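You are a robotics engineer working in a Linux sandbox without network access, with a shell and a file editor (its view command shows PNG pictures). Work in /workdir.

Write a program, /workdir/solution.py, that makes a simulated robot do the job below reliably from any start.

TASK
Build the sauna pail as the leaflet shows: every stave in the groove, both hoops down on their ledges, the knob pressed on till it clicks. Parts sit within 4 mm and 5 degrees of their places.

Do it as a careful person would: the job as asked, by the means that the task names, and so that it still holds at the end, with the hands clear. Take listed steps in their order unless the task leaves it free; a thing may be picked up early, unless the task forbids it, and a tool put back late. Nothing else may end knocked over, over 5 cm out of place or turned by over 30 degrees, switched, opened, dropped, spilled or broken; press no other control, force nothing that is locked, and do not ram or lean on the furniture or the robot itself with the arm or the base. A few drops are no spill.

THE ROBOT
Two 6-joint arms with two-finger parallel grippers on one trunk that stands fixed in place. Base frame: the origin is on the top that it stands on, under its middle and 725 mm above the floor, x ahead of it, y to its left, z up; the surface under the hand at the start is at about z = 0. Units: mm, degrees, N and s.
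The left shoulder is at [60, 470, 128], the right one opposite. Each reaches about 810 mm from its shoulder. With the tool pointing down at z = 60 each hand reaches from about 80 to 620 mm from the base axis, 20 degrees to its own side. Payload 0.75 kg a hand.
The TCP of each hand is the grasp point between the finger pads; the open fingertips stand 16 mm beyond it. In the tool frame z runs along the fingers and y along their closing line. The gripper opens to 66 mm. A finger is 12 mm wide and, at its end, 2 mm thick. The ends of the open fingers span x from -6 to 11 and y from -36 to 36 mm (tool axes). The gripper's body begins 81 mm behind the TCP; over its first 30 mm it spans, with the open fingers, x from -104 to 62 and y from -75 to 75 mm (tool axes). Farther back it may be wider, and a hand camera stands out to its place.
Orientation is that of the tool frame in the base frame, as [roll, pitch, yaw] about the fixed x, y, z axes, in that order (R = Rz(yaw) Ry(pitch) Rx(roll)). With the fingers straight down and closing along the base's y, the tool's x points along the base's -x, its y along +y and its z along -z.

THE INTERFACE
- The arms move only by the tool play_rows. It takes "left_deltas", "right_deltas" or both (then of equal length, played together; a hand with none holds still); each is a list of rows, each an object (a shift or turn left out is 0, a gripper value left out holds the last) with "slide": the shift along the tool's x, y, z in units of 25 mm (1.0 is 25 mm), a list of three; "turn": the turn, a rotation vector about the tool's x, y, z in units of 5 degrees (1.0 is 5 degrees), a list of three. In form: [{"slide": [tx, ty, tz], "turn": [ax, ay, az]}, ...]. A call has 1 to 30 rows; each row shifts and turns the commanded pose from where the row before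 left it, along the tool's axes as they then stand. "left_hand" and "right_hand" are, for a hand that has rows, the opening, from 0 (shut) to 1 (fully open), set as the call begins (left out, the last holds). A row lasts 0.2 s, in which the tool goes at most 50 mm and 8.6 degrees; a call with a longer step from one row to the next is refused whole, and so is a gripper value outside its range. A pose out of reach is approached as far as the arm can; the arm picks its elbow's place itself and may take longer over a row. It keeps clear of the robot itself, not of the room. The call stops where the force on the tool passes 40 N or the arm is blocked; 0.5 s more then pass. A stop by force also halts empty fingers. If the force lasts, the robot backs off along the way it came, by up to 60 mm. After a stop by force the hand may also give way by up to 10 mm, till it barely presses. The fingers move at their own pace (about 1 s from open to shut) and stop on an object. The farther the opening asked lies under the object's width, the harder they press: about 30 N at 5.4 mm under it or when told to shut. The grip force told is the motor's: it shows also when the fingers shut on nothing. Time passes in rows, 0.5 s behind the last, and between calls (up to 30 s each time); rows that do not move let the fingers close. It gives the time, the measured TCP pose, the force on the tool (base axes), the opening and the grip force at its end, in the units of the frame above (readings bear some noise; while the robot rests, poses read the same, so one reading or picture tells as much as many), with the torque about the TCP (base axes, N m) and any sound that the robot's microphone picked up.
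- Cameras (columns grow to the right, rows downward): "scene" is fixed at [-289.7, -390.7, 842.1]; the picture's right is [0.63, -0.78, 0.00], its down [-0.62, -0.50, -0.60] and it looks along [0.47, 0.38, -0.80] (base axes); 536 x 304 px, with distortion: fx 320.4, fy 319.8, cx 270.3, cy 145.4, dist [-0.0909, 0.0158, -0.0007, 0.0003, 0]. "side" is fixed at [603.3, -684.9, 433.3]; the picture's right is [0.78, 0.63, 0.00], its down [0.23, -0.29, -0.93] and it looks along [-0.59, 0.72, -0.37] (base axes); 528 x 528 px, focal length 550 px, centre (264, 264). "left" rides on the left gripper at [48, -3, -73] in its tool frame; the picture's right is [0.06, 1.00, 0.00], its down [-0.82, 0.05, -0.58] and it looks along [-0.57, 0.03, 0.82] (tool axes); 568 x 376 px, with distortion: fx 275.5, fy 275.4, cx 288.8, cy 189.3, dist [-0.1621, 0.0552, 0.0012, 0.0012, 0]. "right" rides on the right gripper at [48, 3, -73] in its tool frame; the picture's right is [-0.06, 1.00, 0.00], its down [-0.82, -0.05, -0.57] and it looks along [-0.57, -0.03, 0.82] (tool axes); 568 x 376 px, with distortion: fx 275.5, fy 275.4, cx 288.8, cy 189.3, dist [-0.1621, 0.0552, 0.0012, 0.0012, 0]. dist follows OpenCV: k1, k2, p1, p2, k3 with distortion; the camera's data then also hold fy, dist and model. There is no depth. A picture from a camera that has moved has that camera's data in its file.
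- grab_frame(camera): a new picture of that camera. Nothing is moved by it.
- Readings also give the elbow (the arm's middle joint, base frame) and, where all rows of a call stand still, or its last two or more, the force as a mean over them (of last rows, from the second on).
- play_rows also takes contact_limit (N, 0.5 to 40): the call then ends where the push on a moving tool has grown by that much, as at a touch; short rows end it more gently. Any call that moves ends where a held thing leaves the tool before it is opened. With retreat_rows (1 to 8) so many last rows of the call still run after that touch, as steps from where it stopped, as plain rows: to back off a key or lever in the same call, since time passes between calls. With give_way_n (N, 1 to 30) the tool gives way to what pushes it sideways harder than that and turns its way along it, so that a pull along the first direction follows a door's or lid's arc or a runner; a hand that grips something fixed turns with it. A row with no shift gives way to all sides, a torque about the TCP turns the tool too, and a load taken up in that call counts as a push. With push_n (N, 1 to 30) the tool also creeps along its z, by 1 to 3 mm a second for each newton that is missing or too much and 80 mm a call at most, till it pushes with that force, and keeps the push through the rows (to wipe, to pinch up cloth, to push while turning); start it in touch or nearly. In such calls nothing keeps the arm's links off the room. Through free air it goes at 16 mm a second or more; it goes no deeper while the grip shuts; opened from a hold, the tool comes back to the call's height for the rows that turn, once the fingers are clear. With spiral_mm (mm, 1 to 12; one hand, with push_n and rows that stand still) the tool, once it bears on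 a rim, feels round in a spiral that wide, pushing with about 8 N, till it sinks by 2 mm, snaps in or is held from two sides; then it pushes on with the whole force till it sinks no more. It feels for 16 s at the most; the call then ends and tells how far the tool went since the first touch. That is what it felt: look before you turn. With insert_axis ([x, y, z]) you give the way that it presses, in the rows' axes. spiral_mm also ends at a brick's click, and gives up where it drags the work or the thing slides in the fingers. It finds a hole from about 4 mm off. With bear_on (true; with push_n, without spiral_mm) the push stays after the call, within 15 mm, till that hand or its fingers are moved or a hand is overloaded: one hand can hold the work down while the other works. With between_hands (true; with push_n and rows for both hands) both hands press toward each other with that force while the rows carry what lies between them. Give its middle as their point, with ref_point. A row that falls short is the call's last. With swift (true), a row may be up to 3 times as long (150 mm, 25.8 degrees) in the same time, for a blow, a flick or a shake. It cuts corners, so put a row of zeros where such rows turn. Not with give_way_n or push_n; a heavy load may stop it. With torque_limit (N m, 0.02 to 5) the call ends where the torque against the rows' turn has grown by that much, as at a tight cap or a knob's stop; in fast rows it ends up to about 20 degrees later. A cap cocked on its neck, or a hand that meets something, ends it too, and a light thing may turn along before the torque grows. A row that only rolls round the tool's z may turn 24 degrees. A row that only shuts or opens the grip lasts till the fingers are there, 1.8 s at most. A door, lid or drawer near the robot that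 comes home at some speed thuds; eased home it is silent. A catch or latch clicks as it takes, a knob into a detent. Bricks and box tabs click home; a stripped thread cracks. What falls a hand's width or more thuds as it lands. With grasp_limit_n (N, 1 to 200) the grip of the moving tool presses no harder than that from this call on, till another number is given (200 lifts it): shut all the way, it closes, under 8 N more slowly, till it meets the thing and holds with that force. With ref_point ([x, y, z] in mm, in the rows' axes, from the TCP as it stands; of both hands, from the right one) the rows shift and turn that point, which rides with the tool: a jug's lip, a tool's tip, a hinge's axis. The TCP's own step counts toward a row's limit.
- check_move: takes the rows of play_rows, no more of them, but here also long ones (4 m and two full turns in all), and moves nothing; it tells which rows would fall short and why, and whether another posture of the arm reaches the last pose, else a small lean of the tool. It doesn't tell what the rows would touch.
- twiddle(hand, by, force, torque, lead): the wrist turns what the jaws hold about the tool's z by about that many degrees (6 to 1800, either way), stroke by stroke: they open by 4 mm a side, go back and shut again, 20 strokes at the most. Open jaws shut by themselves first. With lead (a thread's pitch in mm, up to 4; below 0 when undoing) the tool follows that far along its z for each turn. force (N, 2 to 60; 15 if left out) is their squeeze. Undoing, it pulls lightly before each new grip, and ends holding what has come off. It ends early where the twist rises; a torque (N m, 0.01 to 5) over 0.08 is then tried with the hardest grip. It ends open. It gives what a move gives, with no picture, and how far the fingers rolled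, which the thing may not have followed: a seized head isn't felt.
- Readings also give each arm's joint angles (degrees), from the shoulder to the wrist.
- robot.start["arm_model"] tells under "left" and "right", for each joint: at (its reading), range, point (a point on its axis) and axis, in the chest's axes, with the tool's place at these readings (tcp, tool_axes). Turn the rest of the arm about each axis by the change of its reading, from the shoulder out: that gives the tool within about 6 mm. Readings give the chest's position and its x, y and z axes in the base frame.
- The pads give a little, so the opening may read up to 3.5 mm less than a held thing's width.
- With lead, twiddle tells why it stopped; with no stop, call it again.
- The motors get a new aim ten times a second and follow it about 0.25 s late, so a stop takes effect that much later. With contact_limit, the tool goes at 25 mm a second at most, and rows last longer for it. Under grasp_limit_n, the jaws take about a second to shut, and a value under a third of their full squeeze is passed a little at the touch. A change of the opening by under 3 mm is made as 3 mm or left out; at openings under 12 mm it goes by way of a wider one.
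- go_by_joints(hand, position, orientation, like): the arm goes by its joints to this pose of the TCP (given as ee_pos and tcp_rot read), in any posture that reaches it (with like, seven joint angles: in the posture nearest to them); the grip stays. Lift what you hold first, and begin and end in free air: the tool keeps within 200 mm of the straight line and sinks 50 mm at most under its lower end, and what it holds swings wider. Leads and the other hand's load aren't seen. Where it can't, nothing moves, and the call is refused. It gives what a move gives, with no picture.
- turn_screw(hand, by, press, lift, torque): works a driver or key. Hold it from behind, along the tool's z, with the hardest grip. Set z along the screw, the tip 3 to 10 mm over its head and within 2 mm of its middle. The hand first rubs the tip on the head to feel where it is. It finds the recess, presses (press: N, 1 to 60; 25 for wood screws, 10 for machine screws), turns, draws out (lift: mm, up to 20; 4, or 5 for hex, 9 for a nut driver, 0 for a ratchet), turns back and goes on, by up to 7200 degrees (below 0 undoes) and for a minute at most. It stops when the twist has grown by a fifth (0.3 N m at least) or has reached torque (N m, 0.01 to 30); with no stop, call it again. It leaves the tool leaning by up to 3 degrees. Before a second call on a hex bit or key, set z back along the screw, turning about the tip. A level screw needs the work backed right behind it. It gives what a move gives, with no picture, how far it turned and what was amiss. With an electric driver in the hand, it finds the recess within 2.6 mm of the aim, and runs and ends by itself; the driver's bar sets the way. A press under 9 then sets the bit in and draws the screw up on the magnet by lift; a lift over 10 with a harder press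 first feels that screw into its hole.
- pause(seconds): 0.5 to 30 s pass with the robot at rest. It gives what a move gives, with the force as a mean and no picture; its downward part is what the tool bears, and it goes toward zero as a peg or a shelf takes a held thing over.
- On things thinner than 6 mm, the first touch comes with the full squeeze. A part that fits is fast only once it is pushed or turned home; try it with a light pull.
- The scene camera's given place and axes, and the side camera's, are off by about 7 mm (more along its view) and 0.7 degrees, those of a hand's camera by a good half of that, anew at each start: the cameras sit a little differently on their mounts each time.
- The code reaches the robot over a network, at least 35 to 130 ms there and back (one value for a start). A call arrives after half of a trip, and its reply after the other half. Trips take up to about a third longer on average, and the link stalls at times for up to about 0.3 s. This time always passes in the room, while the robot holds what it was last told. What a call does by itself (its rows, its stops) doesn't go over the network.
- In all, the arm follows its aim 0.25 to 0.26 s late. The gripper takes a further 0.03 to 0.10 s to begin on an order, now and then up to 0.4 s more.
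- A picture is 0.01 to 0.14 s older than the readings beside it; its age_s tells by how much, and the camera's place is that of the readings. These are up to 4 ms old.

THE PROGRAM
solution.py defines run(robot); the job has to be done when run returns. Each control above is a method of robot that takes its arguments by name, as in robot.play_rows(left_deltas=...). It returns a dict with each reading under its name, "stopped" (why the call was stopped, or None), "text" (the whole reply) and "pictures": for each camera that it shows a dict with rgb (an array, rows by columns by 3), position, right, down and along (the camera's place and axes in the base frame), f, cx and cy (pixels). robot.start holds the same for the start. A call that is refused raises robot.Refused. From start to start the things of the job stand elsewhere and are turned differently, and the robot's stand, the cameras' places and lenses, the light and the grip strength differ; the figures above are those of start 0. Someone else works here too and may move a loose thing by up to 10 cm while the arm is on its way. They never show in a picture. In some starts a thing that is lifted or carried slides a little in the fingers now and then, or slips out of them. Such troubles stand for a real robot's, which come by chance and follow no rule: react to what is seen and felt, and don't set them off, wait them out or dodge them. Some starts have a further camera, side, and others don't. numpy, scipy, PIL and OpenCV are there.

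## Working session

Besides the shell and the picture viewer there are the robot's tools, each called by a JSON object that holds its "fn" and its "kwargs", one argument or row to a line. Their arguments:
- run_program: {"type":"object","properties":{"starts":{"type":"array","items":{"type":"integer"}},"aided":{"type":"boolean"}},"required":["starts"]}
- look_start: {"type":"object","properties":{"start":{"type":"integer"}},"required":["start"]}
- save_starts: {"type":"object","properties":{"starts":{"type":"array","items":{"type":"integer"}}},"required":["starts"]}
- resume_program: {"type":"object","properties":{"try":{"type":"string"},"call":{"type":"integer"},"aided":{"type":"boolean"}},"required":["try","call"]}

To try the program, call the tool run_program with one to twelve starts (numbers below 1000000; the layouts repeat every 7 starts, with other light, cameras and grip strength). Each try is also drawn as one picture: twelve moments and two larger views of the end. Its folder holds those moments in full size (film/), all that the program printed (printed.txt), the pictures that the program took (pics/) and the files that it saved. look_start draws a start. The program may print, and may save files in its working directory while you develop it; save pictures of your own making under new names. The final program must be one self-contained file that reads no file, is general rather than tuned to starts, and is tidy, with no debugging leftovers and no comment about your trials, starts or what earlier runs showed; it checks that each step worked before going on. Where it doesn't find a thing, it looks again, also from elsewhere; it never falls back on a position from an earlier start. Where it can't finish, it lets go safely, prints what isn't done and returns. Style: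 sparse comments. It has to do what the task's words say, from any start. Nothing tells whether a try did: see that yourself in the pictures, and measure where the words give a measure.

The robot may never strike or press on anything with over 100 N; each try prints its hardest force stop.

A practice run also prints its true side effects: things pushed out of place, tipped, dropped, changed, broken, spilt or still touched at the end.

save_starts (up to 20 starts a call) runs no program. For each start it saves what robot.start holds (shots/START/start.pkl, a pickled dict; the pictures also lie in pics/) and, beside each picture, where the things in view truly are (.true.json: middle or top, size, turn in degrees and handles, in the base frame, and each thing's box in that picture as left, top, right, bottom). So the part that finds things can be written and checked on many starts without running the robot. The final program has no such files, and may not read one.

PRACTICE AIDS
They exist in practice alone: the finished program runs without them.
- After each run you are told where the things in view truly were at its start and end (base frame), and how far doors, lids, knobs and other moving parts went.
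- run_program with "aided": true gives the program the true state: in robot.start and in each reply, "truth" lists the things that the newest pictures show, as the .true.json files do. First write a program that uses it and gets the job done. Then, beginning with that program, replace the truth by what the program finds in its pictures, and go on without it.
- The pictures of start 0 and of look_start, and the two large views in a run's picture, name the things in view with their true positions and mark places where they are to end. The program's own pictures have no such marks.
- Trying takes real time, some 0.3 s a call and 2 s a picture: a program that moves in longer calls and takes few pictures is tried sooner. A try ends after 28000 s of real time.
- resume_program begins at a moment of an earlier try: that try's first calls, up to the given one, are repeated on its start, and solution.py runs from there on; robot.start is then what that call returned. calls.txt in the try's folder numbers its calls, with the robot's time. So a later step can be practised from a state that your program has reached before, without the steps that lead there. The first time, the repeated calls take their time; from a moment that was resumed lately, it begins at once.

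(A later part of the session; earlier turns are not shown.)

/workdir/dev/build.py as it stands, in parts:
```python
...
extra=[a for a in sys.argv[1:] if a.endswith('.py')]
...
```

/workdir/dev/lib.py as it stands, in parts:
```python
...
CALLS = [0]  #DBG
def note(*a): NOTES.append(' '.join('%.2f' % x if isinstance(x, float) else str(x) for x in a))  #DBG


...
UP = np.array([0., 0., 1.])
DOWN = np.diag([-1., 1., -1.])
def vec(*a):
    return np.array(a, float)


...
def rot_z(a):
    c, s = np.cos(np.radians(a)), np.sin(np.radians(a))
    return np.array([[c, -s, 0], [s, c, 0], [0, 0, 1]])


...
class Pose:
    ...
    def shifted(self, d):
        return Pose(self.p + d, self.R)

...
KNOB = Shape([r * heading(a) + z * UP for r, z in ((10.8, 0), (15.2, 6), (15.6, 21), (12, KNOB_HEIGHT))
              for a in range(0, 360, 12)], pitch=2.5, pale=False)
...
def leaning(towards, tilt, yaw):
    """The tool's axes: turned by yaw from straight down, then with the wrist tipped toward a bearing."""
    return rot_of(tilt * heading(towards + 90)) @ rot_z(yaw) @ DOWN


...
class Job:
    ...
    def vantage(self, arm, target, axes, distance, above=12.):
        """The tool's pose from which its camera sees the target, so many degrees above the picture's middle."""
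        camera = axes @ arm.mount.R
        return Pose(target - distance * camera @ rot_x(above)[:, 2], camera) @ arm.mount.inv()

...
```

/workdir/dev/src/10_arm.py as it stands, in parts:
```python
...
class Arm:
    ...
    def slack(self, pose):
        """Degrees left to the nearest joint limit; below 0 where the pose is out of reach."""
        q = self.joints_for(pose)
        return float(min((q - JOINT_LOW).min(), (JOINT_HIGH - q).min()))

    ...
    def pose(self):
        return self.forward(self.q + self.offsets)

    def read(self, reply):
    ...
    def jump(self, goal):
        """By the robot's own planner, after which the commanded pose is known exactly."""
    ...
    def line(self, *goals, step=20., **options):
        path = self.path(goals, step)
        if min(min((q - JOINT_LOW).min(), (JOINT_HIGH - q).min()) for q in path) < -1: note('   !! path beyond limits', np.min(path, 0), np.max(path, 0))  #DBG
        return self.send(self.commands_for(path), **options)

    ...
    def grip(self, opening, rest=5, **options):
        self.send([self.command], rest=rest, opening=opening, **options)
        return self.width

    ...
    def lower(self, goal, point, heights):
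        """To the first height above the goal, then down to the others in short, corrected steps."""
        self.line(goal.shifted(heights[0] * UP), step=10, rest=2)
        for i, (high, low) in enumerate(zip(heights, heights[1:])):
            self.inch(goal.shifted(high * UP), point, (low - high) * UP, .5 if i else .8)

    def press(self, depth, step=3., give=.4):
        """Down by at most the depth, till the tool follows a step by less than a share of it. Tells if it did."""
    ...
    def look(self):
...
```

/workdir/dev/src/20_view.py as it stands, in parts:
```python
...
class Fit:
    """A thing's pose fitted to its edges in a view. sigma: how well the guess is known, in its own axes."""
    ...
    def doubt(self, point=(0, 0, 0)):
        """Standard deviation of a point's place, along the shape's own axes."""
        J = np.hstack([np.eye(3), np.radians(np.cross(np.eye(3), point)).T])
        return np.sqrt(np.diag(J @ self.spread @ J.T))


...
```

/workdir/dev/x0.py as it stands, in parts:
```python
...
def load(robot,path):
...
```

```bash
cd /workdir; cat dev/src/50_cell.py
```

```text
# ---------------------------------------------------------------- the job

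FOOT = vec(8, 0, 0)  # the middle of a stave's foot
CARRY_Z = 155.  # a foot at this height passes over every plain stave


def leaning(towards, tilt, yaw):
    """The tool's axes: turned by yaw from straight down, then with the wrist tipped toward a bearing."""
    return rot_of(tilt * heading(towards + 90)) @ rot_z(yaw) @ DOWN


def stave_grip(shape, side, tilt):
    """The tool in a stave's frame, pinching its faces, with camera and wrist toward one side of it."""
    x, z = (5, 122) if shape is STAVE else (PEG_X, 160)
    return Pose((x, side * tilt * .12, z), leaning(90 * side, tilt, 90 * side - 180))


def at_height(pose, z):
    return pose.shifted((z - pose.p[2]) * UP)


def level(pose, z):
    return standing(*pose.p[:2], z, bearing(pose.R[:, 0]))


class Job:
    def __init__(self, robot):
        self.robot = robot
        self.left, self.right = self.arms = Arm(robot, 'left'), Arm(robot, 'right')
        self.pail, self.racks = None, {}
        self.racked = {arm: [] for arm in self.arms}  # shape and pose of each stave still to be taken
        self.placed = {}  # slot: shape and pose in the pail's frame

    def scene(self):
        picture = self.robot.grab_frame(camera='scene')['pictures']['scene']
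        LOG.append(dict(kind='scene', pic=picture)); note('   scene', len(LOG) - 1)  #DBG
        return View(picture)

    def park(self, arm):
        goal = Pose((250, 400 * arm.side, 310), DOWN)
        arm.line(arm.within_reach(at_height(arm.pose, max(arm.pose.p[2], 250)), goal.p), goal, step=35, opening=FULL_OPEN)

    def vantage(self, arm, target, axes, distance, above=12.):
        """The tool's pose from which its camera sees the target, so many degrees above the picture's middle."""
        camera = axes @ arm.mount.R
        return Pose(target - distance * camera @ rot_x(above)[:, 2], camera) @ arm.mount.inv()

    def standing_staves(self):
        return [(shape, self.pail @ pose) for shape, pose in self.placed.values()] + sum(self.racked.values(), [])

    def room(self, tool):
        """How far the hand's body keeps from the table, the trunk, the racks and the pail."""
        columns = [((0, 0), 45, 500), (self.pail.p, RING_OUTER, TOP_Z if self.placed else RIM_Z)]
        columns += [(rack.p, 90, RACK_Z + (STAVE_HEIGHT if self.racked[arm] else 20)) for arm, rack in self.racks.items()]
        if self.placed:
            columns.append(((self.pail @ slot(0)).p, 28, FLOOR_Z + PEG_Z))
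        points = tool(HAND_BODY)
        return min(points[:, 2].min(), *(np.maximum(np.linalg.norm(points[:, :2] - middle[:2], axis=1) - radius,
                                                    points[:, 2] - top).min() for middle, radius, top in columns))

    def strain(self, arm, *tools):
        """A cost for poses that are out of reach or too near to something."""
        return (20 * max(2 - min(map(arm.slack, tools)), 0) + 4 * max(10 - min(map(self.room, tools)), 0))

    # ------------------------------------------------------------ getting ready

    def calibrate(self):
        for arm in self.arms:
            arm.jump(arm.pose.shifted(30 * UP))
            self.park(arm)
        middle, score = spot_disc(self.scene(), vec(190, 0, RIM_Z), 220)
        note('scene disc', middle, score)  #DBG
        sightings = []
        for arm in self.arms:
            views, own = [], []
            for towards, tilt, yaw in ((20, 22, 0), (70, 30, 45), (60, 25, 100), (20, 28, 60), (-10, 32, 5),
                                       (10, 30, -45), (45, 22, -90), (75, 30, -30)):
                goals = (self.vantage(arm, middle, leaning(towards * arm.side, t, yaw * arm.side), 275, 14)
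                         for t in (tilt, tilt + 7, tilt + 14))
                goal = next((goal for goal in goals if arm.slack(goal) > 0 and goal.p[2] > 170), None)
                if goal:
                    if not views:
                        arm.line(at_height(goal, 280), step=35)
                    arm.line(goal, step=30, rest=2)
                    views.append(arm.look())
            arm.mount = fit_mount(arm, views) or arm.mount
            arm.line(arm.within_reach(at_height(arm.pose, 270), arm.shoulder + (250, 0, 0)), step=30)
            self.park(arm)
            for view in views:
                view.pose = arm.forward(view.q) @ arm.mount
                fit = fit_disc(view, middle, 110, (30, 30, 20, 6, 6, 15))
                note('  disc', (fit.share, fit.count) if fit else None)  #DBG
                if fit:
                    own.append((arm, view.q, view.pose.inv() @ fit.pose))
            arm.offsets = calibrate(own)[1][arm][:6]
            sightings += own
        pail, corrections, _ = calibrate(sightings)
        self.pail = standing(*pail.p, wrap(bearing(pail.R[:, 0]), 30))
        for arm in self.arms:
            arm.offsets, arm.mount = corrections[arm][:6], arm.mount.nudged(corrections[arm][6:])

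    def find_rack(self, arm):
        middle = vec(250, 0, RACK_Z + STAVE_HEIGHT) + vec(0, 190 if arm is self.left else -290, 0)
        for shift, yaw in ((0, 0), (0, 60), (60, -30), (-60, 20)):
            target = middle + (0, shift, 0)
            goal = self.vantage(arm, target, leaning(30 * arm.side, 10, yaw * arm.side), 230, 18)
            arm.line(arm.within_reach(goal, arm.shoulder + (200, 0, 0)), step=30, rest=2)
            fit = fit_rack(arm.look(), arm is self.left, target, 120)
            if fit:
                rack = self.racks[arm] = level(fit.pose, RACK_Z)
                self.racked[arm] = [(shape, rack @ pose) for shape, pose in rack_layout(arm is self.left)]
                return
        raise Trouble(f'the {arm.name} rack was not found')

    def see_pail(self, view, held=()):
        """Brings the pail's pose up to date from a close view."""
        disc = DISC.only(lambda p: ~np.isin(np.round(np.arctan2(p[:, 1], p[:, 0]) * 6 / np.pi) % 12, list(self.placed)))
        others = [*self.standing_staves(), *held]
        guess = level(self.pail, RIM_Z)
        fit = Fit(view, [disc, RING], guess, (3, 3, 1.5, .4, .4, 1.5), others, reaches=(6, 4, 2.5, 1.5))
        note('   pail', fit.share, fit.count, fit.pose.p, turn_of(fit.pose.R), '+-', fit.doubt())  #DBG
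        if fit.share > .6 and fit.count > 25:
            self.pail = fit.pose
            return True
        return False

    def move_pail(self):
        """Draws the empty pail a little away from the trunk, so that the arms reach every slot."""
        start, arm = self.pail, self.right
        yaw = bearing(start.R[:, 0])
        turn = min(15 - yaw, 24)
        goal = standing(start.p[0] + np.clip(250 - start.p[0], 0, 41), start.p[1] + turn / 3, RIM_Z, yaw + turn)
        for _ in range(3):
            grip = Pose(R=rot_z(-25 - bearing(self.pail.R[:, 0]))) @ Pose((93.1, 0, 5), leaning(0, 0, 90))
            above = (level(self.pail, RIM_Z) @ grip).shifted(150 * UP)
            arm.line(above, step=30, opening=40, rest=2)
            self.see_pail(arm.look())
            shift, turn = level(self.pail, RIM_Z).gap(goal)
            note('drag', shift, turn)  #DBG
            if shift < 6 and turn < 3:
                break
            pail = level(self.pail, RIM_Z)
            arm.line((pail @ grip).shifted(35 * UP), opening=14)
            arm.lower(pail @ grip, vec(0, 0, 12), (20, 14, 0))
            note('width', arm.grip(0))  #DBG
            arm.line(goal @ grip, step=5, rest=2)
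            self.pail = arm.pose @ grip.inv()
            arm.grip(14)
            arm.line(arm.pose.shifted(30 * UP), step=10)
        arm.line(at_height(arm.pose, 250), step=30)
        self.park(arm)

    # ------------------------------------------------------------ staves

    def plan_stave(self, arm, k):
        """Which stave to take for a slot, and how to hold it."""
        shape, place = HANDLE if k == 0 else STAVE, level(self.pail, RIM_Z) @ slot(k)
        options = []
        for side, tilt in itertools.product((1, -1), range(0, 37, 2)):
            if k in (1, 2, 10, 11) and side != arm.side or k in (1, 11) and tilt < 12:
                continue  # the hand has to lean away from the handle
            grip = stave_grip(shape, side, tilt)
            slack = min(arm.slack(place @ Pose(shift) @ grip) for shift in ((0, 0, 0), (15, 0, 50), (0, 0, 70)))
            for item in self.racked[arm]:
                if item[0] is shape:
                    both = min(slack, *(arm.slack((item[1] @ grip).shifted(z * UP)) for z in (0, 145)))
                    waist = arm.joints_for(item[1] @ grip)[0]
                    cost = abs(tilt - 10) + 8 * ((k + side) % 12 in self.placed) + 20 * max(2.5 - both, 0) - side * waist / 20
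                    options.append((cost, both, item, grip, side, tilt))
        cost, slack, item, grip, side, tilt = min(options, key=lambda option: option[0])
        note('== slot', k, arm.name, 'side', side, 'tilt', tilt, 'slack', slack, item[1].p)  #DBG
        return item, grip

    def take_stave(self, arm, item, grip):
        shape, pose = item
        others = [other for other in self.standing_staves() if other is not item]
        clear = 32 if shape is STAVE else 60
        above = (pose @ grip).shifted(clear * UP)
        arm.line(at_height(above, max(above.p[2], 235)), above, step=30, opening=36, rest=2)
        fit = Fit(arm.look(), [shape], pose, (3, 3, 2, .7, .7, 3), others, above=35, reaches=(10, 6, 3, 1.5))
        note('   rack stave', fit.share, fit.count, (pose.inv() @ fit.pose).p, turn_of(pose.R.T @ fit.pose.R))  #DBG
        if fit.share < .5:
            raise Trouble('the stave is not in its place')
        arm.lower(fit.pose @ grip, vec(0, 0, 8), (10, 5, 0))
        held = arm.pose.inv() @ fit.pose
        held = held.shifted((grip.inv()(grip.p) - held(grip.p)) * (0, 1, 0))
        width = arm.grip(0)
        note('   width', width)  #DBG
        self.racked[arm].remove(item)
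        arm.line(arm.pose.shifted(22 * UP), step=6)
        arm.line(at_height(fit.pose, CARRY_Z) @ grip, rest=2)
        return self.in_hand(arm, arm.look(), shape, held)

    def in_hand(self, arm, view, shape, held):
        """Where the stave sits in the fingers now."""
        pivot = Pose((0, 0, 115))
        fit = Fit(view, [Shape.joined([(shape, pivot.inv())])], arm.pose @ held @ pivot, (1, 2, 2, 2, 1, 1), reaches=(6, 4, 2.5, 1.5))
        now = arm.pose.inv() @ fit.pose @ pivot.inv()
        note('   in hand', fit.share, fit.count, (held.inv() @ now).p, turn_of(held.R.T @ now.R), '+-', fit.doubt((0, 0, -115)))  #DBG
        return now

    def see_neighbours(self, view, k, held):
        """How far along the groove the stave should stand from its slot's middle."""
        aside = {}
        for side in (1, -1):
            j = (k + side) % 12
            if j in self.placed:
                self.see_placed(view, j, held)
                aside[side] = (slot(j).inv() @ self.placed[j][1])(vec(5, 0, 60))[1]
        note('   aside', aside)  #DBG
        if len(aside) == 2:
            return (aside[1] + aside[-1]) / 2
        return sum(side * min(side * value, 0) for side, value in aside.items())

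    def see_placed(self, view, k, held=()):
        shape, pose = self.placed[k]
        others = [(s, self.pail @ p) for j, (s, p) in self.placed.items() if j != k] + list(held)
        fit = Fit(view, [shape], self.pail @ pose, (.5, 1, 1, .3, .5, .5), others, above=RIM_Z + 3)
        now = slot(k).inv() @ self.pail.inv() @ fit.pose
        note('   placed', k, fit.share, fit.count, now.p, turn_of(now.R))  #DBG
        if fit.share > .5 and fit.count > 15:
            self.placed[k] = shape, self.pail.inv() @ fit.pose
            return True
        return False

    def set_stave(self, arm, k, shape, held):
        def tool(out, aside, height):
            """With the foot so far out from the slot, along it and above the rim."""
            return self.pail @ slot(k) @ Pose((out, aside, RIM_Z - FLOOR_Z + height)) @ held.inv()

        home = arm.pose.p
        arm.line(arm.within_reach(tool(18, 0, CARRY_Z - RIM_Z), home), step=25)
        for attempt in range(5):
            arm.line(tool(15, 0, 22), step=15, rest=2)
            view = arm.look()
            held = self.in_hand(arm, view, shape, held)
            blocking = [(shape, arm.pose @ held)]
            self.see_pail(view, blocking)
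            aside = self.see_neighbours(view, k, blocking)
            out = .5 + (0, 0, .6, -.6, 1.2)[attempt]
            arm.line(tool(out + 4, aside, 16), step=8)
            rim, foot = tool(out, aside, 0), held(FOOT)
            arm.lower(rim, foot, (11, 7, 4, 1.5))
            note('   at rim', (self.pail @ slot(k)).inv()(arm.pose(foot)) - FOOT - (0, 0, 24))  #DBG
            view = arm.look(); self.see_pail(view, [(shape, arm.pose @ self.in_hand(arm, view, shape, held))]); note('   at rim', (self.pail @ slot(k)).inv()(arm.pose(foot)) - FOOT - (0, 0, 24))  #DBG
            arm.inch(rim.shifted(1.5 * UP), foot, -6 * UP, .3)
            if rim.p[2] - arm.pose.p[2] < 3:
                arm.inch(arm.pose, foot, -3 * UP)
            note('   depth', rim.p[2] - arm.pose.p[2], (self.pail @ slot(k)).inv()(arm.pose(foot)) - FOOT)  #DBG
            if rim.p[2] - arm.pose.p[2] > 3:
                break
            arm.line(tool(out, aside, 12), step=8)
        else:
            raise Trouble(f'the stave for slot {k} does not enter the groove')
        seated = tool(0, aside, 1.5 + FLOOR_Z - RIM_Z)
        for share in (.5, 1):
            depth = arm.pose(foot)[2] - seated(foot)[2]
            arm.inch(seated.shifted(depth * UP), foot, -share * depth * UP)
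        view = arm.look()
        held = self.in_hand(arm, view, shape, held)
        note('   seated', (self.pail @ slot(k)).inv()(arm.pose(held(FOOT))) - FOOT)  #DBG
        arm.grip(28)
        self.placed[k] = shape, slot(k) @ Pose((0, aside, 0))
        arm.line(arm.pose.shifted((45 if shape is STAVE else 65) * UP), step=12, rest=2)
        view = arm.look()
        self.see_pail(view)
        self.see_placed(view, k)
        arm.line(arm.within_reach(at_height(arm.pose, 240), home), step=25)

    def stave(self, arm, k):
        item, grip = self.plan_stave(arm, k)
        self.set_stave(arm, k, item[0], self.take_stave(arm, item, grip))
```

```bash
cd /workdir; cat dev/src/60_hoops.py dev/src/70_knob.py; cat dev/x0.py dev/x5.py dev/x6.py dev/b.sh dev/build.py dev/last.sh dev/off.py
```

```text
    # ------------------------------------------------------------ hoops

    def watch(self, arm, height=125.):
        """Brings a free hand to where its camera overlooks the pail."""
        axes = leaning(90 * arm.side, 33, -90 * arm.side)
        arm.line(self.vantage(arm, at_height(self.pail, height).p, axes, 290, 14), step=30, rest=2, opening=FULL_OPEN)

    def see_wall(self, view):
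        fit = Fit(view, [WALL], level(self.pail, RIM_Z), (4, 4, 2, .4, .4, 1.5), reaches=(6, 4, 2.5, 1.5))
        note('   wall', fit.share, fit.count, fit.pose(vec(0, 0, TOP_Z - RIM_Z)), turn_of(fit.pose.R), '+-', fit.doubt((0, 0, 102)))  #DBG
        self.pail = fit.pose

    def see_hoop(self, view, hoop, guess, sigma=(3, 3, 3, 1.5, 1.5, .01), start=None):
        fit = Fit(view, [hoop], guess, sigma, [(WALL, self.pail)], reaches=(7, 4, 2.5, 1.5), start=start)
        rel = self.pail.inv() @ fit.pose  #DBG
        note('   hoop', fit.share, fit.count, self.pail.R @ rel.p + (0, 0, RIM_Z), 'tilt', self.pail.R @ np.degrees(np.cross(UP, rel.R[:, 2])), '+-', fit.doubt())  #DBG
        return fit

    def hoop_on_wall(self, view, hoop):
        ticks = np.arange(-6, 6.1, 1.5)
        poses = [self.pail @ Pose((0, 0, z - RIM_Z), rot_of((a, b, 0)))
                 for z in np.arange(FLOOR_Z + hoop.ledge - 2, TOP_Z + 3, 2) for a in ticks for b in ticks]
        guess = best_of(view, hoop, [self.pail @ Pose((0, 0, 104 - RIM_Z))] + poses, [(WALL, self.pail)])
        return self.see_hoop(view, hoop, guess, (1, 1, 4, 2, 2, .01))

    def find_hoop(self, arm, hoop):
        middle, score = spot_hoop(self.scene(), hoop, vec(70, 240 * arm.side, 0), 170)
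        note('scene hoop', middle, score)  #DBG
        goals = (self.vantage(arm, middle, leaning(0, tilt, 0), 280, 14) for tilt in range(10, 50, 5))
        arm.line(next(goal for goal in goals if arm.slack(goal) > 1), step=30, rest=2, opening=FULL_OPEN)
        return fit_hoop(arm.look(), hoop, middle, 110).pose

    def plan_hoop(self, arm, hoop, middle):
        """The hoop turned so that its x points to where it is pinched, the grip, and that bearing over the pail."""
        options = []
        for side, tilt in itertools.product((1, -1), range(0, 36, 5)):
            grip = Pose((hoop.radius - 1.4, 0, 7 * np.sin(np.radians(tilt))),
                        leaning(90 * side, tilt, 90 * side - 180)) @ Pose((-3, 0, -16))
            pick = min((self.strain(arm, *(standing(*middle[:2], z, a) @ grip for z in (0, 70))) + abs(a) / 10, a)
                       for a in range(-120, 121, 10))
            put = min((self.strain(arm, *(standing(*self.pail.p[:2], z, a * arm.side) @ grip for z in (132, 230)))
                       + abs(a - 90) / 3, a * arm.side) for a in range(60, 131, 10))
            options.append((pick[0] + put[0] + tilt, side, tilt, standing(*middle, pick[1]), grip, put[1]))
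        best = min(options, key=lambda option: option[0])
        note('== hoop', best[:3], bearing(best[3].R[:, 0]), best[5])  #DBG
        return best[3:]

    def take_hoop(self, arm, hoop, pose, grip):
        arm.line((pose @ grip).shifted(140 * UP), (pose @ grip).shifted(55 * UP), step=25, opening=26, rest=2)
        fit = Fit(arm.look(), [hoop], pose, (3, 1.5, 2, .3, .3, .01), reaches=(9, 5, 3, 1.5))
        note('   near', fit.share, fit.count, fit.pose.p - pose.p)  #DBG
        tool = level(fit.pose, pose.p[2]) @ grip
        arm.lower(tool, vec(0, 0, 12), (25, 16, 7))
        arm.press(18)
        table = (arm.pose @ grip.inv()).p[2]
        arm.line(arm.pose.shifted(5 * UP))
        note('   table', table, (arm.pose @ grip.inv()).p[2] - table)  #DBG
        note('   width', arm.grip(0))  #DBG
        held = arm.pose.inv() @ level(arm.pose @ grip.inv(), table)
        arm.line(arm.pose.shifted(25 * UP), step=6)
        return held

    def set_hoop(self, arm, hoop, held, towards):
        other = self.left if arm is self.right else self.right

        def tool(z, shift):
            """With the side that is not held a little lower, so that it goes on first."""
            axes = rot_z(towards) @ rot_y(-1.2)
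            return Pose(self.pail(vec(0, 0, z - RIM_Z)) + shift, axes) @ held.inv()

        def seen():
            view = other.look()
            self.see_wall(view)
            return arm.pose.inv() @ self.see_hoop(view, hoop, arm.pose @ held).pose

        start = arm.pose @ held
        arm.line(at_height(start, 70) @ held.inv(), standing(170, 270 * arm.side, 225, 30 * arm.side) @ held.inv(),
                 tool(225, 8 * self.pail.R[:, 0]), step=20, rest=2)
        self.watch(other)
        held = seen()
        arm.line(tool(170, 8 * self.pail.R[:, 0]), step=12, rest=2)
        held = seen()
        arm.line(tool(156, 2 * self.pail.R[:, 0]), tool(147, 0), step=6, rest=2)
        held = seen()
        arm.lower(tool(136, -.7 * heading(towards)), held.p, (8, 4.5, 1.5))
        held = seen()
        arm.inch(tool(137.5, -.3 * heading(towards)), held.p, -5 * UP)
        arm.inch(tool(132.5, 0), held.p, -5 * UP)
        held = seen()
        arm.grip(14)
        arm.line(arm.pose.shifted(100 * UP))
        self.watch(arm, 100)
        for eye in self.arms:
            view = eye.look()
            self.see_wall(view)
            self.hoop_on_wall(view, hoop)

    def hoop(self, arm, hoop):
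        pose, grip, towards = self.plan_hoop(arm, hoop, self.find_hoop(arm, hoop).p)
        self.set_hoop(arm, hoop, self.take_hoop(arm, hoop, pose, grip), towards)

    # ------------------------------------------------------------ knob

    def plan_knob(self, arm, middle):
        """The tool's pose to take the knob with."""
        options = []
        for towards, tilt in itertools.product(range(-90, 61, 5), range(0, 66, 2)):
            tool = Pose(at_height(Pose(middle), 15).p, leaning(towards, tilt, towards - 180)) @ Pose((-3, 0, -7))
            options.append((self.strain(arm, tool, tool.shifted(40 * UP), tool @ Pose((0, 0, -30))) + tilt, towards, tilt, tool))
        best = min(options, key=lambda option: option[0])
        note('== knob', best[:3], arm.slack(best[3]), self.room(best[3]))  #DBG
        return best[3]

    def find_knob(self, arm):
        middle, score = spot_knob(self.scene(), vec(40, -120, 0), 100)
        goals = (self.vantage(arm, middle, leaning(-35, tilt, -215), 210, 14) for tilt in range(10, 60, 3))
        goal = next(goal for goal in goals if arm.slack(goal) > 1)
        arm.line(at_height(goal, 260), goal, step=30, rest=2, opening=50)
        return level(fit_knob(arm.look(), middle, 100).pose, 0)

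    def take_knob(self, arm, pose):
        grip = pose.inv() @ self.plan_knob(arm, pose.p)
        arm.line((pose @ grip @ Pose((0, 0, -15))).shifted(30 * UP), step=15, rest=2)
        fit = Fit(arm.look(), [KNOB], pose, (3, 3, 3, .3, .3, .01), reaches=(12, 7, 3, 2))
        note('   near', fit.share, fit.count, fit.pose.p - pose.p, '+-', fit.doubt())  #DBG
        pose = level(fit.pose, fit.pose.p[2])
        arm.lower(pose @ grip, vec(3, 0, 7), (22, 14, 7, 0))
        held = arm.pose.inv() @ pose
        held = held.shifted(-held(vec(0, 0, 14)) * (0, 1, 0))
        note('   width', arm.grip(0))  #DBG
        arm.line(arm.pose.shifted(40 * UP), step=8)
        return held

    def set_knob(self, arm, held):
        peg = self.pail @ slot(0) @ Pose((PEG_X, 0, PEG_Z))
        yaw = -135 - bearing(-held.R.T[:, 2])

        def tool(height):
            return peg @ Pose(height * UP, rot_z(yaw)) @ held.inv()

        def seen():
            view = arm.look()
            knob = Fit(view, [KNOB], arm.pose @ held, (1.5, 1.5, 1.5, 2, 2, .01), reaches=(8, 4, 2.5, 1.5))
            top = Fit(view, [PEG], peg, (2, 2, 2, .3, .3, 1), [(KNOB, knob.pose)], reaches=(10, 6, 3, 1.5))
            note('   knob', knob.share, knob.count, (held.inv() @ arm.pose.inv() @ knob.pose).p, '+-', knob.doubt(), 'peg', top.share, top.count, (peg.inv() @ top.pose).p, '+-', top.doubt())  #DBG
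            note('   rel', top.pose.inv()(knob.pose.p), turn_of(top.pose.R.T @ knob.pose.R @ rot_z(-yaw)))  #DBG
            return arm.pose.inv() @ knob.pose, top.pose

        arm.line(arm.pose.shifted(vec(40, -60, 190)), tool(50), tool(16), step=20, rest=2)
        L = self.left; g = self.vantage(L, peg.p, leaning(bearing(peg.R[:, 0]) + 135, 55, bearing(peg.R[:, 0]) - 45), 190, 18); note(L.slack(g), g.p); L.line(g.shifted(vec(0, 60, 40)), g, step=25, rest=2)  #DBG
        held, peg = seen()
        L.look()  #DBG
        arm.lower(tool(0), held.p, (11, 8, 5))
        held, peg = seen()
        L.look()  #DBG
        arm.inch(tool(5), held.p, -3.5 * UP)
        held, peg = seen()
        L.look()  #DBG
        save(self, 'peg', held=held, peg=peg)  #DBG
        arm.inch(tool(1.5), held.p, -4 * UP, .3)
        note('   rel', peg.inv()(arm.pose(held.p)))  #DBG
        for i in range(6):
            arm.press(3)
            note('   rel', peg.inv()(arm.pose(held.p)))  #DBG
        L.look()  #DBG
        seen()
        arm.grip(50)
        arm.line(arm.pose.shifted(40 * UP), step=10)
        L.look()  #DBG

def things(robot,name):
    t=robot.start['truth']; t=t['things'] if isinstance(t,dict) else t
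    return [x for x in t if x['name']==name]

def save(J,tag,**extra):
    P=lambda p:(p.p,p.R); nm=lambda s:'h' if s is HANDLE else 's'
    d=dict(racks={a.name:P(p) for a,p in J.racks.items()},pail=P(J.pail),placed={k:(nm(s),P(p)) for k,(s,p) in J.placed.items()},racked={a.name:[(nm(s),P(p)) for s,p in v] for a,v in J.racked.items()},
      arms={a.name:dict(off=a.offsets,mount=P(a.mount),smount=P(a.stated_mount),cmd=P(a.command),opening=a.opening,reply={k:v for k,v in a.reply.items() if k not in('pictures','truth')}) for a in J.arms},calls=CALLS[0],
      start={k:v for k,v in getattr(J,'_start',J.robot.start).items() if k!='truth'},extra={k:P(v) if isinstance(v,Pose) else v for k,v in extra.items()})
    pickle.dump(d,open('state_%s.pkl'%tag,'wb')); note('saved',tag,'call',CALLS[0])

def load(robot,path):
    d=pickle.load(open(path,'rb')); sh=lambda n:HANDLE if n=='h' else STAVE
    class R0: start=d['start']
    J=Job(R0()); J._start=d['start']; J.extra={k:Pose(*v) if isinstance(v,tuple) else v for k,v in d.get('extra',{}).items()}; J.robot=robot; CALLS[0]=d['calls']
    for a in J.arms:
        e=d['arms'][a.name]; a.robot=robot; a.offsets=e['off']; a.mount=Pose(*e['mount']); a.command=Pose(*e['cmd']); a.opening=e['opening']; a.read(e['reply'])
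        J.racked[a]=[(sh(n),Pose(*p)) for n,p in d['racked'][a.name]]
    J.racks={a:Pose(*d.get('racks',{'left':((277,193,12),np.eye(3)),'right':((291,-280,12),np.eye(3))})[a.name]) for a in J.arms if a.name in d.get('racks',('left','right'))}
    J.pail=Pose(*d['pail']); J.placed={k:(sh(n),Pose(*p)) for k,(n,p) in d['placed'].items()}
    return J

def run(robot):
    J=Job(robot); J.calibrate(); L,R=J.arms; save(J,'cal')
    J.find_rack(R); J.move_pail(); J.find_rack(L); save(J,'ready')
    for k in (0,1,2,3,4,5): J.stave(L,k); save(J,k)
    J.park(L)
    for k in (6,7,11,10,8,9): J.stave(R,k); save(J,k)
    J.park(R); save(J,'staves')

def run(robot):
    J=load(robot,'/workdir/runs/021_start1/state_copper.pkl'); L,R=J.arms
    J.park(L); J.park(R)
    J.hoop(R,BLACK_HOOP); save(J,'black')
    J.park(L); J.park(R)
    held=J.take_knob(R,J.find_knob(R)); save(J,'knob',held=held)
    J.set_knob(R,held)
#!/bin/sh
cd /workdir; python3 dev/build.py dev/x0.py "$@"
import sys,glob,re
final='final' in sys.argv
extra=[a for a in sys.argv[1:] if a.endswith('.py')]
files=[f for f in sorted(glob.glob('/workdir/dev/src/*.py')) if not (extra and f.endswith('90_run.py'))]
s=''.join(open(f).read() for f in files)
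open('/workdir/dev/lib.py','w').write(s)
s+=''.join(open(f).read() for f in extra)
if final:
    s=''.join(l for l in s.splitlines(True) if not l.rstrip().endswith('#DBG'))
    s=re.sub(r'\n{4,}','\n\n\n',s)
else:
    s+='''

_run = run
def run(robot):
    import traceback
    class Counted:
        def __getattr__(self, k):
            a = getattr(robot, k)
            if k in ('start', 'Refused'): return a
            def f(**kw):
                r = a(**kw); CALLS[0] += 1
                if 'truth' in r: LOG.append(dict(kind='truth', truth=r['truth']))
                heard = [l for l in r['text'].split('\\n') if 'sound' in l or 'heard' in l]
                if heard: note('   ~~', heard)
                return r
            return f
    try:
        _run(Counted())
    except Exception:
        traceback.print_exc(); note(traceback.format_exc())
    finally:
        pickle.dump(LOG, open('log.pkl', 'wb')); open('notes.txt', 'w').write('\\n'.join(NOTES) + '\\n')
'''
open('/workdir/solution.py','w').write(s)
#!/bin/sh
# last.sh [sh.py options]: notes and pictures of the newest run
r=$(ls -d /workdir/runs/* | tail -1); cut -c1-170 $r/notes.txt
cd /workdir/dev; python3 sh.py $(basename $r) $(grep -o "pic [0-9]*" $r/notes.txt | cut -d' ' -f2 | tail -${N:-12}) "$@"
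import sys,pickle; sys.path.insert(0,'/workdir/dev')
from lib import *
import lib
from crop import stack
from plot import scatter
class Fake:
    def __init__(s,n): s.start=pickle.load(open('/workdir/shots/%d/start.pkl'%n,'rb'))
    def grab_frame(s,camera): return {'pictures':{camera:s.next}}
def flush(): print('\n'.join(NOTES)); NOTES.clear()
def draw(view,fits=(),pts=(),s=2,box=None,gamma=1,text=None):
    im=cv2.resize(view.rgb,None,fx=s,fy=s,interpolation=cv2.INTER_CUBIC).clip(0,255); im=(255*(im/255)**gamma).astype(np.uint8)[...,::-1].copy()
    dot=lambda u,c:cv2.circle(im,tuple(((u+.5)*s-.5).round().astype(int).tolist()),1,c,-1)
    for f in fits:
        for o in f.outlines:
            if o.view.rgb is not view.rgb: continue
            for u,m,w in zip(view.project(f.pose(o.points)),o.misses(f.pose),o.weight): dot(u,(255,0,0) if w<.15 else (0,255,0) if abs(m)<.8 else (0,0,255))
    for P in pts:
        for u in view.project(P):
            if view.inside(u,-1): dot(u,(255,0,255))
    if box is not None: im=im[int(box[1]*s):int(box[3]*s),int(box[0]*s):int(box[2]*s)].copy()
    if text: cv2.putText(im,text,(3,12),0,.45,(0,255,255))
    return im
def show(ims,cols): cv2.imwrite('/workdir/pics/m.png',stack(ims,cols))
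def view_of(e):
    v=View(e['pic'])
    if 'pose' in e:
        v.pose=Pose(*e['pose']); v.tool=v.pose@Pose(*e['mount']).inv(); v.q=e['q']
        v.fingers=[(FINGERS[s],v.tool@Pose((0,s*e['width']/2,0))) for s in (1,-1)]
    return v
```

View /workdir/start0/pics/000_side.png

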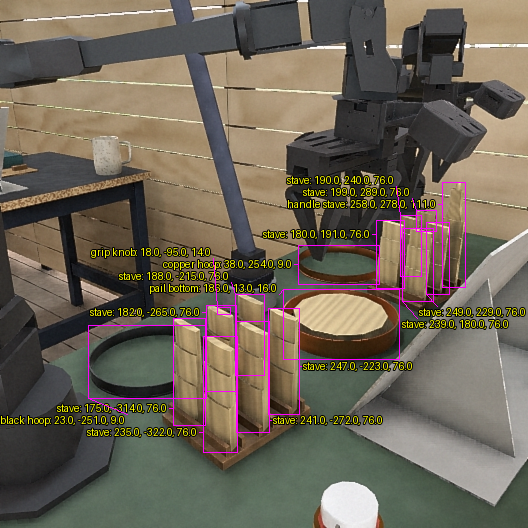

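View /workdir/start0/pics/000_scene.png

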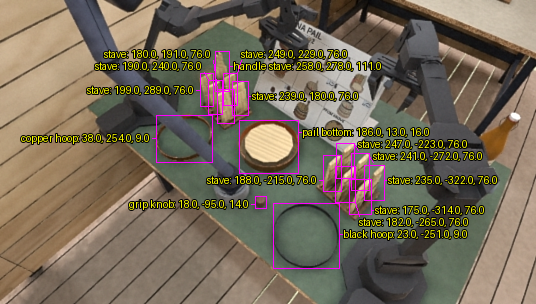

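```bash
cd /workdir; ls runs; ls runs/024_start1 | head -20; cut -c1-170 runs/024_start1/notes.txt; cat dev/sh.py; nproc; free -g
```

```text
002_start3
003_start0
004_start0
004_start2
005_start0
005_start13
006_start3
007_start0
007_start13
008_start0
009_start0
010_start0
011_start0
012_start0
013_start1
014_start1
015_start1
016_start1
017_start1
018_start1
019_start1
020_start1
021_start1
022_start1
023_start1
024_start1
calls.txt
film
film.png
log.pkl
notes.txt
pics
printed.txt
solution.py
state_black.pkl
state_knob.pkl
state_peg.pkl
   scene 5
scene hoop [  69. -283.    9.] 0.23058581
   pic 9 right call 470
   hoop black hoop 0.40122366 0.99 104 [  71.36 -282.72   -5.68] [0.02 0.14 0.  ]
== hoop (0.0, 1, 0) 0.00 -90
   pic 14 right call 472
   near 0.49 19 [0.08 1.51 5.87]
     inch [-0. -0. -9.] -> [ 0.14 -0.19  0.15] [ 0.25  0.06 -0.02]
     inch [-0. -0. -9.] -> [-0.44  0.37  0.54] [0.29 0.2  0.19]
     press 1.61 [ 158.3  -283.26   16.26] [1.1, -2.6, 19.9]
   !! right ['stopped in row 2 (right hand): the force on the tool passed its limit at 44 N (the readings are from after the stop); the commanded pose is now the measured
     press -0.06 [ 158.68 -283.21   16.31] [-1.6, -1.3, 5.4]
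   table 0.53 6.84
   width 2.50
   pic 39 left call 484
   wall 0.76 194 [242.87 -25.54 134.62] [-0.02 -0.01 16.31] +- [0.11 0.32 0.23]
   hoop 0.30 38 [  5.98   1.39 226.75] tilt [ 0.49  1.92 -0.  ] +- [1.96 0.68 0.45]
   pic 45 left call 486
   wall 0.92 235 [242.93 -25.71 134.21] [-0.04 -0.04 16.74] +- [0.11 0.28 0.22]
   hoop 0.66 88 [ 10.25  -0.01 165.15] tilt [-6.05 -2.08 -0.  ] +- [0.44 0.15 0.31]
   pic 51 left call 488
   wall 0.80 205 [242.93 -25.84 134.22] [ 0.01  0.02 16.44] +- [0.11 0.35 0.25]
   hoop 0.84 116 [  0.72  -0.36 148.12] tilt [-1.38 -0.64  0.  ] +- [0.39 0.14 0.27]
     inch [-0.  -0.  -3.5] -> [0.09 0.04 1.52] [ 0.24 -0.37  0.17]
     inch [-0. -0. -3.] -> [0.27 0.3  1.55] [ 0.34 -0.39  0.18]
   pic 61 left call 492
   wall 0.57 147 [241.7  -21.5  135.59] [-0.82 -0.55 16.25] +- [0.13 0.56 0.32]
   hoop 0.78 112 [ -0.01  -2.39 137.67] tilt [-0.19  0.25 -0.01] +- [0.38 0.14 0.29]
     inch [-0. -0. -5.] -> [ 0.37 -1.55 -0.2 ] [ 0.32 -0.46  0.34]
     inch [-0. -0. -5.] -> [ 0.37 -0.18  3.37] [ 0.67 -0.55  0.31]
   pic 69 left call 495
   wall 0.39 100 [243.5  -25.73 133.99] [ 0.78  0.09 16.54] +- [0.13 0.57 0.36]
   hoop 0.84 123 [ -0.76   3.11 133.73] tilt [-0.63 -0.39 -0.  ] +- [0.36 0.13 0.28]
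   pic 79 left call 499
   wall 0.81 210 [242.93 -26.07 133.76] [-0.14 -0.1  16.05] +- [0.1  0.25 0.2 ]
   hoop 0.51 74 [  0.53  -0.12 122.87] tilt [-3.36 -1.2  -0.  ] +- [0.21 0.41 0.37]
   pic 83 right call 500
   wall 0.64 187 [243.01 -26.47 133.63] [ 0.67  0.21 17.38] +- [0.2  0.4  0.23]
   hoop 0.38 42 [ -1.04  -2.32 138.7 ] tilt [-3.15 -3.69 -0.02] +- [0.5  0.7  0.54]
saved black call 500
   scene 91
   pic 97 right call 506
   knob 0.4058044 0.90 61 [  65.09 -139.82   -0.22] [ 0.11  0.03 -0.  ]
== knob (24, -30, 24) 2.21 20.66
   pic 102 right call 508
   near 0.82 53 [-0.6  -0.25 -0.06] +- [0.3  0.18 0.36]
     inch [-0. -0. -8.] -> [-0.23  1.01  1.93] [ 0.68 -0.58  0.5 ]
     inch [-0. -0. -7.] -> [-1.01  0.58  1.11] [ 0.6  -0.47  0.59]
     inch [-0. -0. -7.] -> [-1.23  0.98  0.78] [ 0.76 -0.37  0.74]
   width 29.80
saved knob call 514
-10.85 [231.52  39.29 259.23]
   !! path beyond limits [ 28.88 -29.42 100.47 -58.84  57.12  23.5 ] [ 86.85   0.28 106.44  -5.32 102.28  77.96]
   pic 121 right call 517
   knob 0.76 41 [-1.16  0.59  2.01] +- [0.25 0.22 0.17] peg 0.65 57 [ 1.06  1.68 -1.81] +- [0.46 0.45 0.77]
   rel [-0.85 -2.59 27.49] [-0.66  0.23  1.94]
   pic 125 left call 518
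     inch [-0. -0. -3.] -> [ 0.12 -0.57 -1.15] [ 0.07 -0.3  -0.12]
     inch [-0. -0. -3.] -> [-0.78  0.72  1.33] [ 0.29 -0.36 -0.02]
   pic 133 right call 522
   knob 0.83 45 [-0.24  0.23 -0.13] +- [0.24 0.21 0.16] peg 0.58 44 [0.49 0.88 0.46] +- [0.45 0.43 0.7 ]
   rel [-0.67 -0.82  5.43] [ 0.3  -0.57  0.03]
   pic 137 left call 523
     inch [-0.  -0.  -3.5] -> [-1.15 -0.17  1.06] [ 0.36 -0.39  0.06]
   pic 141 right call 525
   knob 0.80 43 [ 0.01  0.   -0.  ] +- [0.25 0.21 0.17] peg 0.69 52 [-0.15 -0.06 -0.66] +- [0.44 0.43 0.76]
   rel [-0.75 -0.74  2.8 ] [ 0.33 -0.5  -0.21]
   pic 145 left call 526
saved peg call 526
     inch [-0. -0. -4.] -> [-0.91  0.04  1.51] [ 0.4  -0.33 -0.17]
   rel [-0.88  0.28 -0.99]
     press 3.12 [318.2   -1.54 217.88] [10.9, 17.4, 6.4]
   rel [-1.07  0.31 -4.11]
     press 2.76 [318.06  -1.8  215.12] [11.0, 17.2, 5.7]
   rel [-1.3   0.07 -6.86]
     press 0.73 [318.37  -1.26 214.38] [10.7, 19.0, 7.4]
   rel [-0.76  0.59 -7.6 ]
     press 0.06 [318.16  -1.49 214.32] [11.0, 17.0, 9.4]
   rel [-0.93  0.51 -7.65]
     press -0.07 [317.9   -1.97 214.39] [9.9, 17.3, 10.2]
   rel [-1.22  0.21 -7.57]
     press -0.08 [318.09  -1.56 214.47] [9.0, 15.0, 11.9]
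   rel [-0.81  0.66 -7.49]
   pic 161 left call 534
   pic 163 right call 535
   knob 0.69 37 [ 0.27 -0.08  0.06] +- [0.26 0.19 0.17] peg 0.81 48 [ 0.8   1.02 -0.31] +- [0.5  0.48 0.79]
   rel [-1.65 -1.58 -7.8 ] [ 1.02 -1.26 -0.1 ]
   pic 171 left call 538
from off import *
import argparse,glob
a=argparse.ArgumentParser(); a.add_argument('run'); a.add_argument('n',nargs='+',type=int); a.add_argument('-s',type=float,default=1); a.add_argument('-c',type=int,default=3); a.add_argument('-b',type=int,nargs=4); a.add_argument('-p',action='store_true'); a.add_argument('-g',type=float,default=1); a=a.parse_args()
L=pickle.load(open(glob.glob('/workdir/runs/%s*'%a.run)[0]+'/log.pkl','rb')); ims=[]
for n in a.n:
    im=cv2.resize(np.asarray(L[n]['pic']['rgb']),None,fx=a.s,fy=a.s,interpolation=cv2.INTER_CUBIC)[...,::-1]; im=(255*(im/255)**a.g).astype(np.uint8).copy()
    for f in L:
        if f['kind']=='fit' and f['n']==n and not a.p:
            for u,m,w in zip(f['uv'],f['miss'],f['weight']): cv2.circle(im,tuple(((u+.5)*a.s-.5).round().astype(int).tolist()),1 if a.s>1.4 else 0,(255,0,0) if w<.15 else (0,255,0) if abs(m)<.8 else (0,0,255),-1)
    if a.b: b=[int(x*a.s) for x in a.b]; im=im[b[1]:b[3],b[0]:b[2]].copy()
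    cv2.putText(im,str(n),(3,14),0,.5,(0,255,255)); ims.append(im)
show(ims,min(a.c,len(ims)))
2
               total        used        free      shared  buff/cache   available
Mem:               3           0           3           0           0           3
Swap:              0           0           0
```

```bash
cd /workdir/dev; python3 sh.py 024 102 163 171 -p -s 2 -c 3 -b 180 0 400 220; tail -5 ../runs/024_start1/calls.txt | cut -c1-200; python3 -c "
import pickle
L=pickle.load(open('/workdir/runs/024_start1/log.pkl','rb'))
t=[e for e in L if e['kind']=='truth'][-1]['truth']; print(t)
m=[e for e in L if e['kind']=='move'][-1]; print(m['rep']['text'])"
```

```text
534 809.2 s grab_frame
535 809.3 s grab_frame
536 811.5 s play_rows
537 813.4 s play_rows
538 813.5 s grab_frame
[{'name': 'pail bottom', 'centre': [246.0, -22.0, 16.0], 'size': [190.0, 190.0, 32.0], 'yaw': -74.0, 'tilt': 0, 'foot_top_z': [0.0, 32.0]}, {'name': 'handle stave', 'centre': [325.0, 1.0, 105.0], 'size': [16.0, 47.0, 197.0], 'yaw': 16.0, 'tilt': 0, 'foot_top_z': [6.0, 203.0]}, {'name': 'stave', 'centre': [166.0, -1.0, 70.0], 'size': [16.0, 47.0, 128.0], 'yaw': 166.0, 'tilt': 0, 'foot_top_z': [6.0, 134.0]}, {'name': 'stave', 'centre': [266.0, 58.0, 70.0], 'size': [16.0, 47.0, 128.0], 'yaw': 76.0, 'tilt': 0, 'foot_top_z': [6.0, 134.0]}, {'name': 'stave', 'centre': [187.0, 36.0, 70.0], 'size': [16.0, 47.0, 128.0], 'yaw': 135.0, 'tilt': 0, 'foot_top_z': [6.0, 134.0]}, {'name': 'stave', 'centre': [223.0, 57.0, 70.0], 'size': [16.0, 47.0, 128.0], 'yaw': 106.0, 'tilt': 0, 'foot_top_z': [6.0, 134.0]}, {'name': 'stave', 'centre': [303.0, 38.0, 70.0], 'size': [16.0, 47.0, 128.0], 'yaw': 46.0, 'tilt': 0, 'foot_top_z': [6.0, 134.0]}, {'name': 'stave', 'centre': [227.0, -103.0, 70.0], 'size': [16.0, 47.0, 128.0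], 'yaw': -103.0, 'tilt': 0, 'foot_top_z': [6.0, 134.0]}, {'name': 'stave', 'centre': [306.0, -79.0, 70.0], 'size': [16.0, 47.0, 128.0], 'yaw': -44.0, 'tilt': 0, 'foot_top_z': [6.0, 134.0]}, {'name': 'stave', 'centre': [326.0, -42.0, 70.0], 'size': [16.0, 47.0, 128.0], 'yaw': -14.0, 'tilt': 0, 'foot_top_z': [6.0, 134.0]}, {'name': 'stave', 'centre': [166.0, -44.0, 70.0], 'size': [16.0, 47.0, 128.0], 'yaw': -164.0, 'tilt': 1, 'foot_top_z': [6.0, 134.0]}, {'name': 'stave', 'centre': [189.0, -82.0, 70.0], 'size': [16.0, 47.0, 128.0], 'yaw': -134.0, 'tilt': 1, 'foot_top_z': [6.0, 134.0]}, {'name': 'stave', 'centre': [270.0, -102.0, 70.0], 'size': [16.0, 47.0, 128.0], 'yaw': -74.0, 'tilt': 0, 'foot_top_z': [6.0, 134.0]}, {'name': 'copper hoop', 'centre': [246.0, -22.0, 73.0], 'size': [183.0, 183.0, 18.0], 'yaw': -4.0, 'tilt': 0, 'foot_top_z': [64.0, 82.0]}, {'name': 'black hoop', 'centre': [245.0, -17.0, 130.0], 'size': [177.0, 177.0, 18.0], 'yaw': 167.0, 'tilt': 12, 'foot_top_z': [96.0, 163.0]}, {'name': 'grip knob', 'centre': [322.0, 0.0, 206.0], 'size': [31.0, 31.0, 28.0], 'yaw': -161.0, 'tilt': 0, 'foot_top_z': [192.0, 220.0]}]
clock: 813.4
left_ee_pos: [302.6, 72.4, 267.3]
left_tcp_rot: [174.4, 57.6, 154.7]
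left_force: [-1.6, 4.5, 0.4]
left_ft_torque: [0.1, 0.09, 0.13]
left_width: 66.0
left_finger_force: 0.2
left_joint angles: [76.5, -0.2, 0.0, 100.6, -58.2, 57.4, 77.8]
left_elbow: [74.0, 413.0, 428.0]
right_ee_pos: [317.7, -2.8, 257.5]
right_tcp_rot: [173.1, 27.8, -126.0]
right_force: [-10.9, -16.7, -10.1]
right_ft_torque: [0.26, -0.24, -0.04]
right_width: 49.6
right_finger_force: 0.1
right_joint angles: [59.5, 16.2, 0.0, 67.4, 4.7, 68.2, 3.1]
right_elbow: [132.0, -349.2, 398.9]
right joints allow a turn about the tool's z of: [170.0, -170.0]
chest position: [-0.1, 0.0, 128.0]
chest axes: [[1.0, 0.0, 0.0], [0.0, 1.0, 0.0], [0.0, 0.0, 1.0]]
stops so far: 1, the hardest at 44 N
```

View /workdir/pics/m.png

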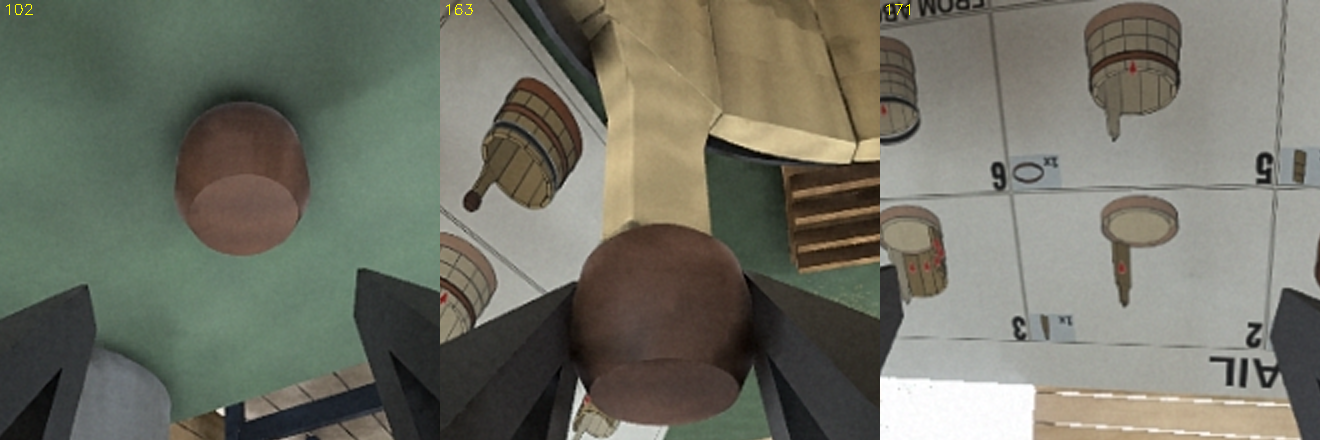

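```bash
cd /workdir; python3 - <<'E'
import pickle,glob,re,collections
c=collections.Counter(); keys=collections.Counter()
for f in sorted(glob.glob('runs/0[12]*/log.pkl')):
    try: L=pickle.load(open(f,'rb'))
    except Exception as e: print(f,e); continue
    for e in L:
        if isinstance(e,dict) and 'rep' in e:
            for k in e['rep']: keys[k]+=1
            for l in e['rep']['text'].split('\n'):
                c[re.sub(r'[-\d.]+','#',l)[:150]]+=1
for k,v in c.items(): print(v,k)
print(keys)
E
cat runs/024_start1/printed.txt | head -20
```

```text
1196 clock: #
1196 left_ee_pos: [#, #, #]
1196 left_tcp_rot: [#, #, #]
1196 left_force: [#, #, #]
1196 left_ft_torque: [#, #, #]
1196 left_width: #
1196 left_finger_force: #
1196 left_joint angles: [#, #, #, #, #, #, #]
1196 left_elbow: [#, #, #]
1196 right_ee_pos: [#, #, #]
1196 right_tcp_rot: [#, #, #]
1196 right_force: [#, #, #]
1196 right_ft_torque: [#, #, #]
1196 right_width: #
1196 right_finger_force: #
1196 right_joint angles: [#, #, #, #, #, #, #]
1196 right_elbow: [#, #, #]
1196 chest position: [#, #, #]
1196 chest axes: [[#, #, #], [#, #, #], [#, #, #]]
952 right joints allow a turn about the tool's z of: [#, #]
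760 left_mean force: [#, #, #]
760 right_mean force: [#, #, #]
208 left joints allow a turn about the tool's z of: [#, #]
1 stopped in row # (right hand): the held thing left the tool; the commanded pose is now the measured one
43 stops so far: #, the hardest at # N
1 stopped in row # (right hand): the force on the tool passed its limit at # N (the readings are from after the stop); the commanded pose is now the mea
Counter({'stopped': 1196, 'text': 1196, 'clock': 1196, 'left_ee_pos': 1196, 'left_tcp_rot': 1196, 'left_force': 1196, 'left_ft_torque': 1196, 'left_width': 1196, 'left_finger_force': 1196, 'left_joint angles': 1196, 'left_elbow': 1196, 'right_ee_pos': 1196, 'right_tcp_rot': 1196, 'right_force': 1196, 'right_ft_torque': 1196, 'right_width': 1196, 'right_finger_force': 1196, 'right_joint angles': 1196, 'right_elbow': 1196, 'chest position': 1196, 'chest axes': 1196, "right joints allow a turn about the tool's z of": 952, 'left_mean force': 760, 'right_mean force': 760, "left joints allow a turn about the tool's z of": 208, 'stops so far': 43, 'stopped in row 5 (right hand)': 1, 'stopped in row 2 (right hand)': 1})
```

```bash
cd /workdir; cat > dev/x7.py <<'E'

def run(robot):
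    J=load(robot,'/workdir/runs/024_start1/state_peg.pkl'); L,R=J.arms; CALLS[0]=538
    peg=J.extra['peg']
    r=robot.pause(seconds=.5); CALLS[0]
    for a in J.arms: a.read(r)
    R.opening=50
    R.jump(R.pose.shifted(25*UP)); L.jump(L.pose.shifted(vec(0,40,20)))
    top=peg(vec(0,0,0)); top[2]=220
    tool=Pose(top,rot_z(-55)@DOWN)@Pose((-3,0,-16))
    note('slack',R.slack(tool))
    R.line(tool.shifted(40*UP),rest=2); v=R.look()
    fit=Fit(v,[KNOB],Pose(top-28*UP),(2,2,2,.5,.5,.01),reaches=(10,6,3,1.5)); note('knob',fit.share,fit.count,fit.pose.p,fit.doubt())
    tool=Pose(fit.pose(28*UP),rot_z(-55)@DOWN)@Pose((-3,0,-16))
    R.grip(0)
    R.lower(tool,vec(3,0,16),(12,6,2))
    g=J.vantage(L,top-25*UP,leaning(90,50,-90),260,10); note(L.slack(g)); L.line(g,rest=2)
    L.look()
    for i in range(8):
        R.press(2,step=2); note(R.reply['text'].split('\n')[-3:], R.command.p[2]-R.pose.p[2])
        if R.reply['stopped']: break
    L.look()
    R.line(R.pose.shifted(30*UP)); L.look()
E
dev/b.sh dev/x7.py
```

```text
(no output)
```

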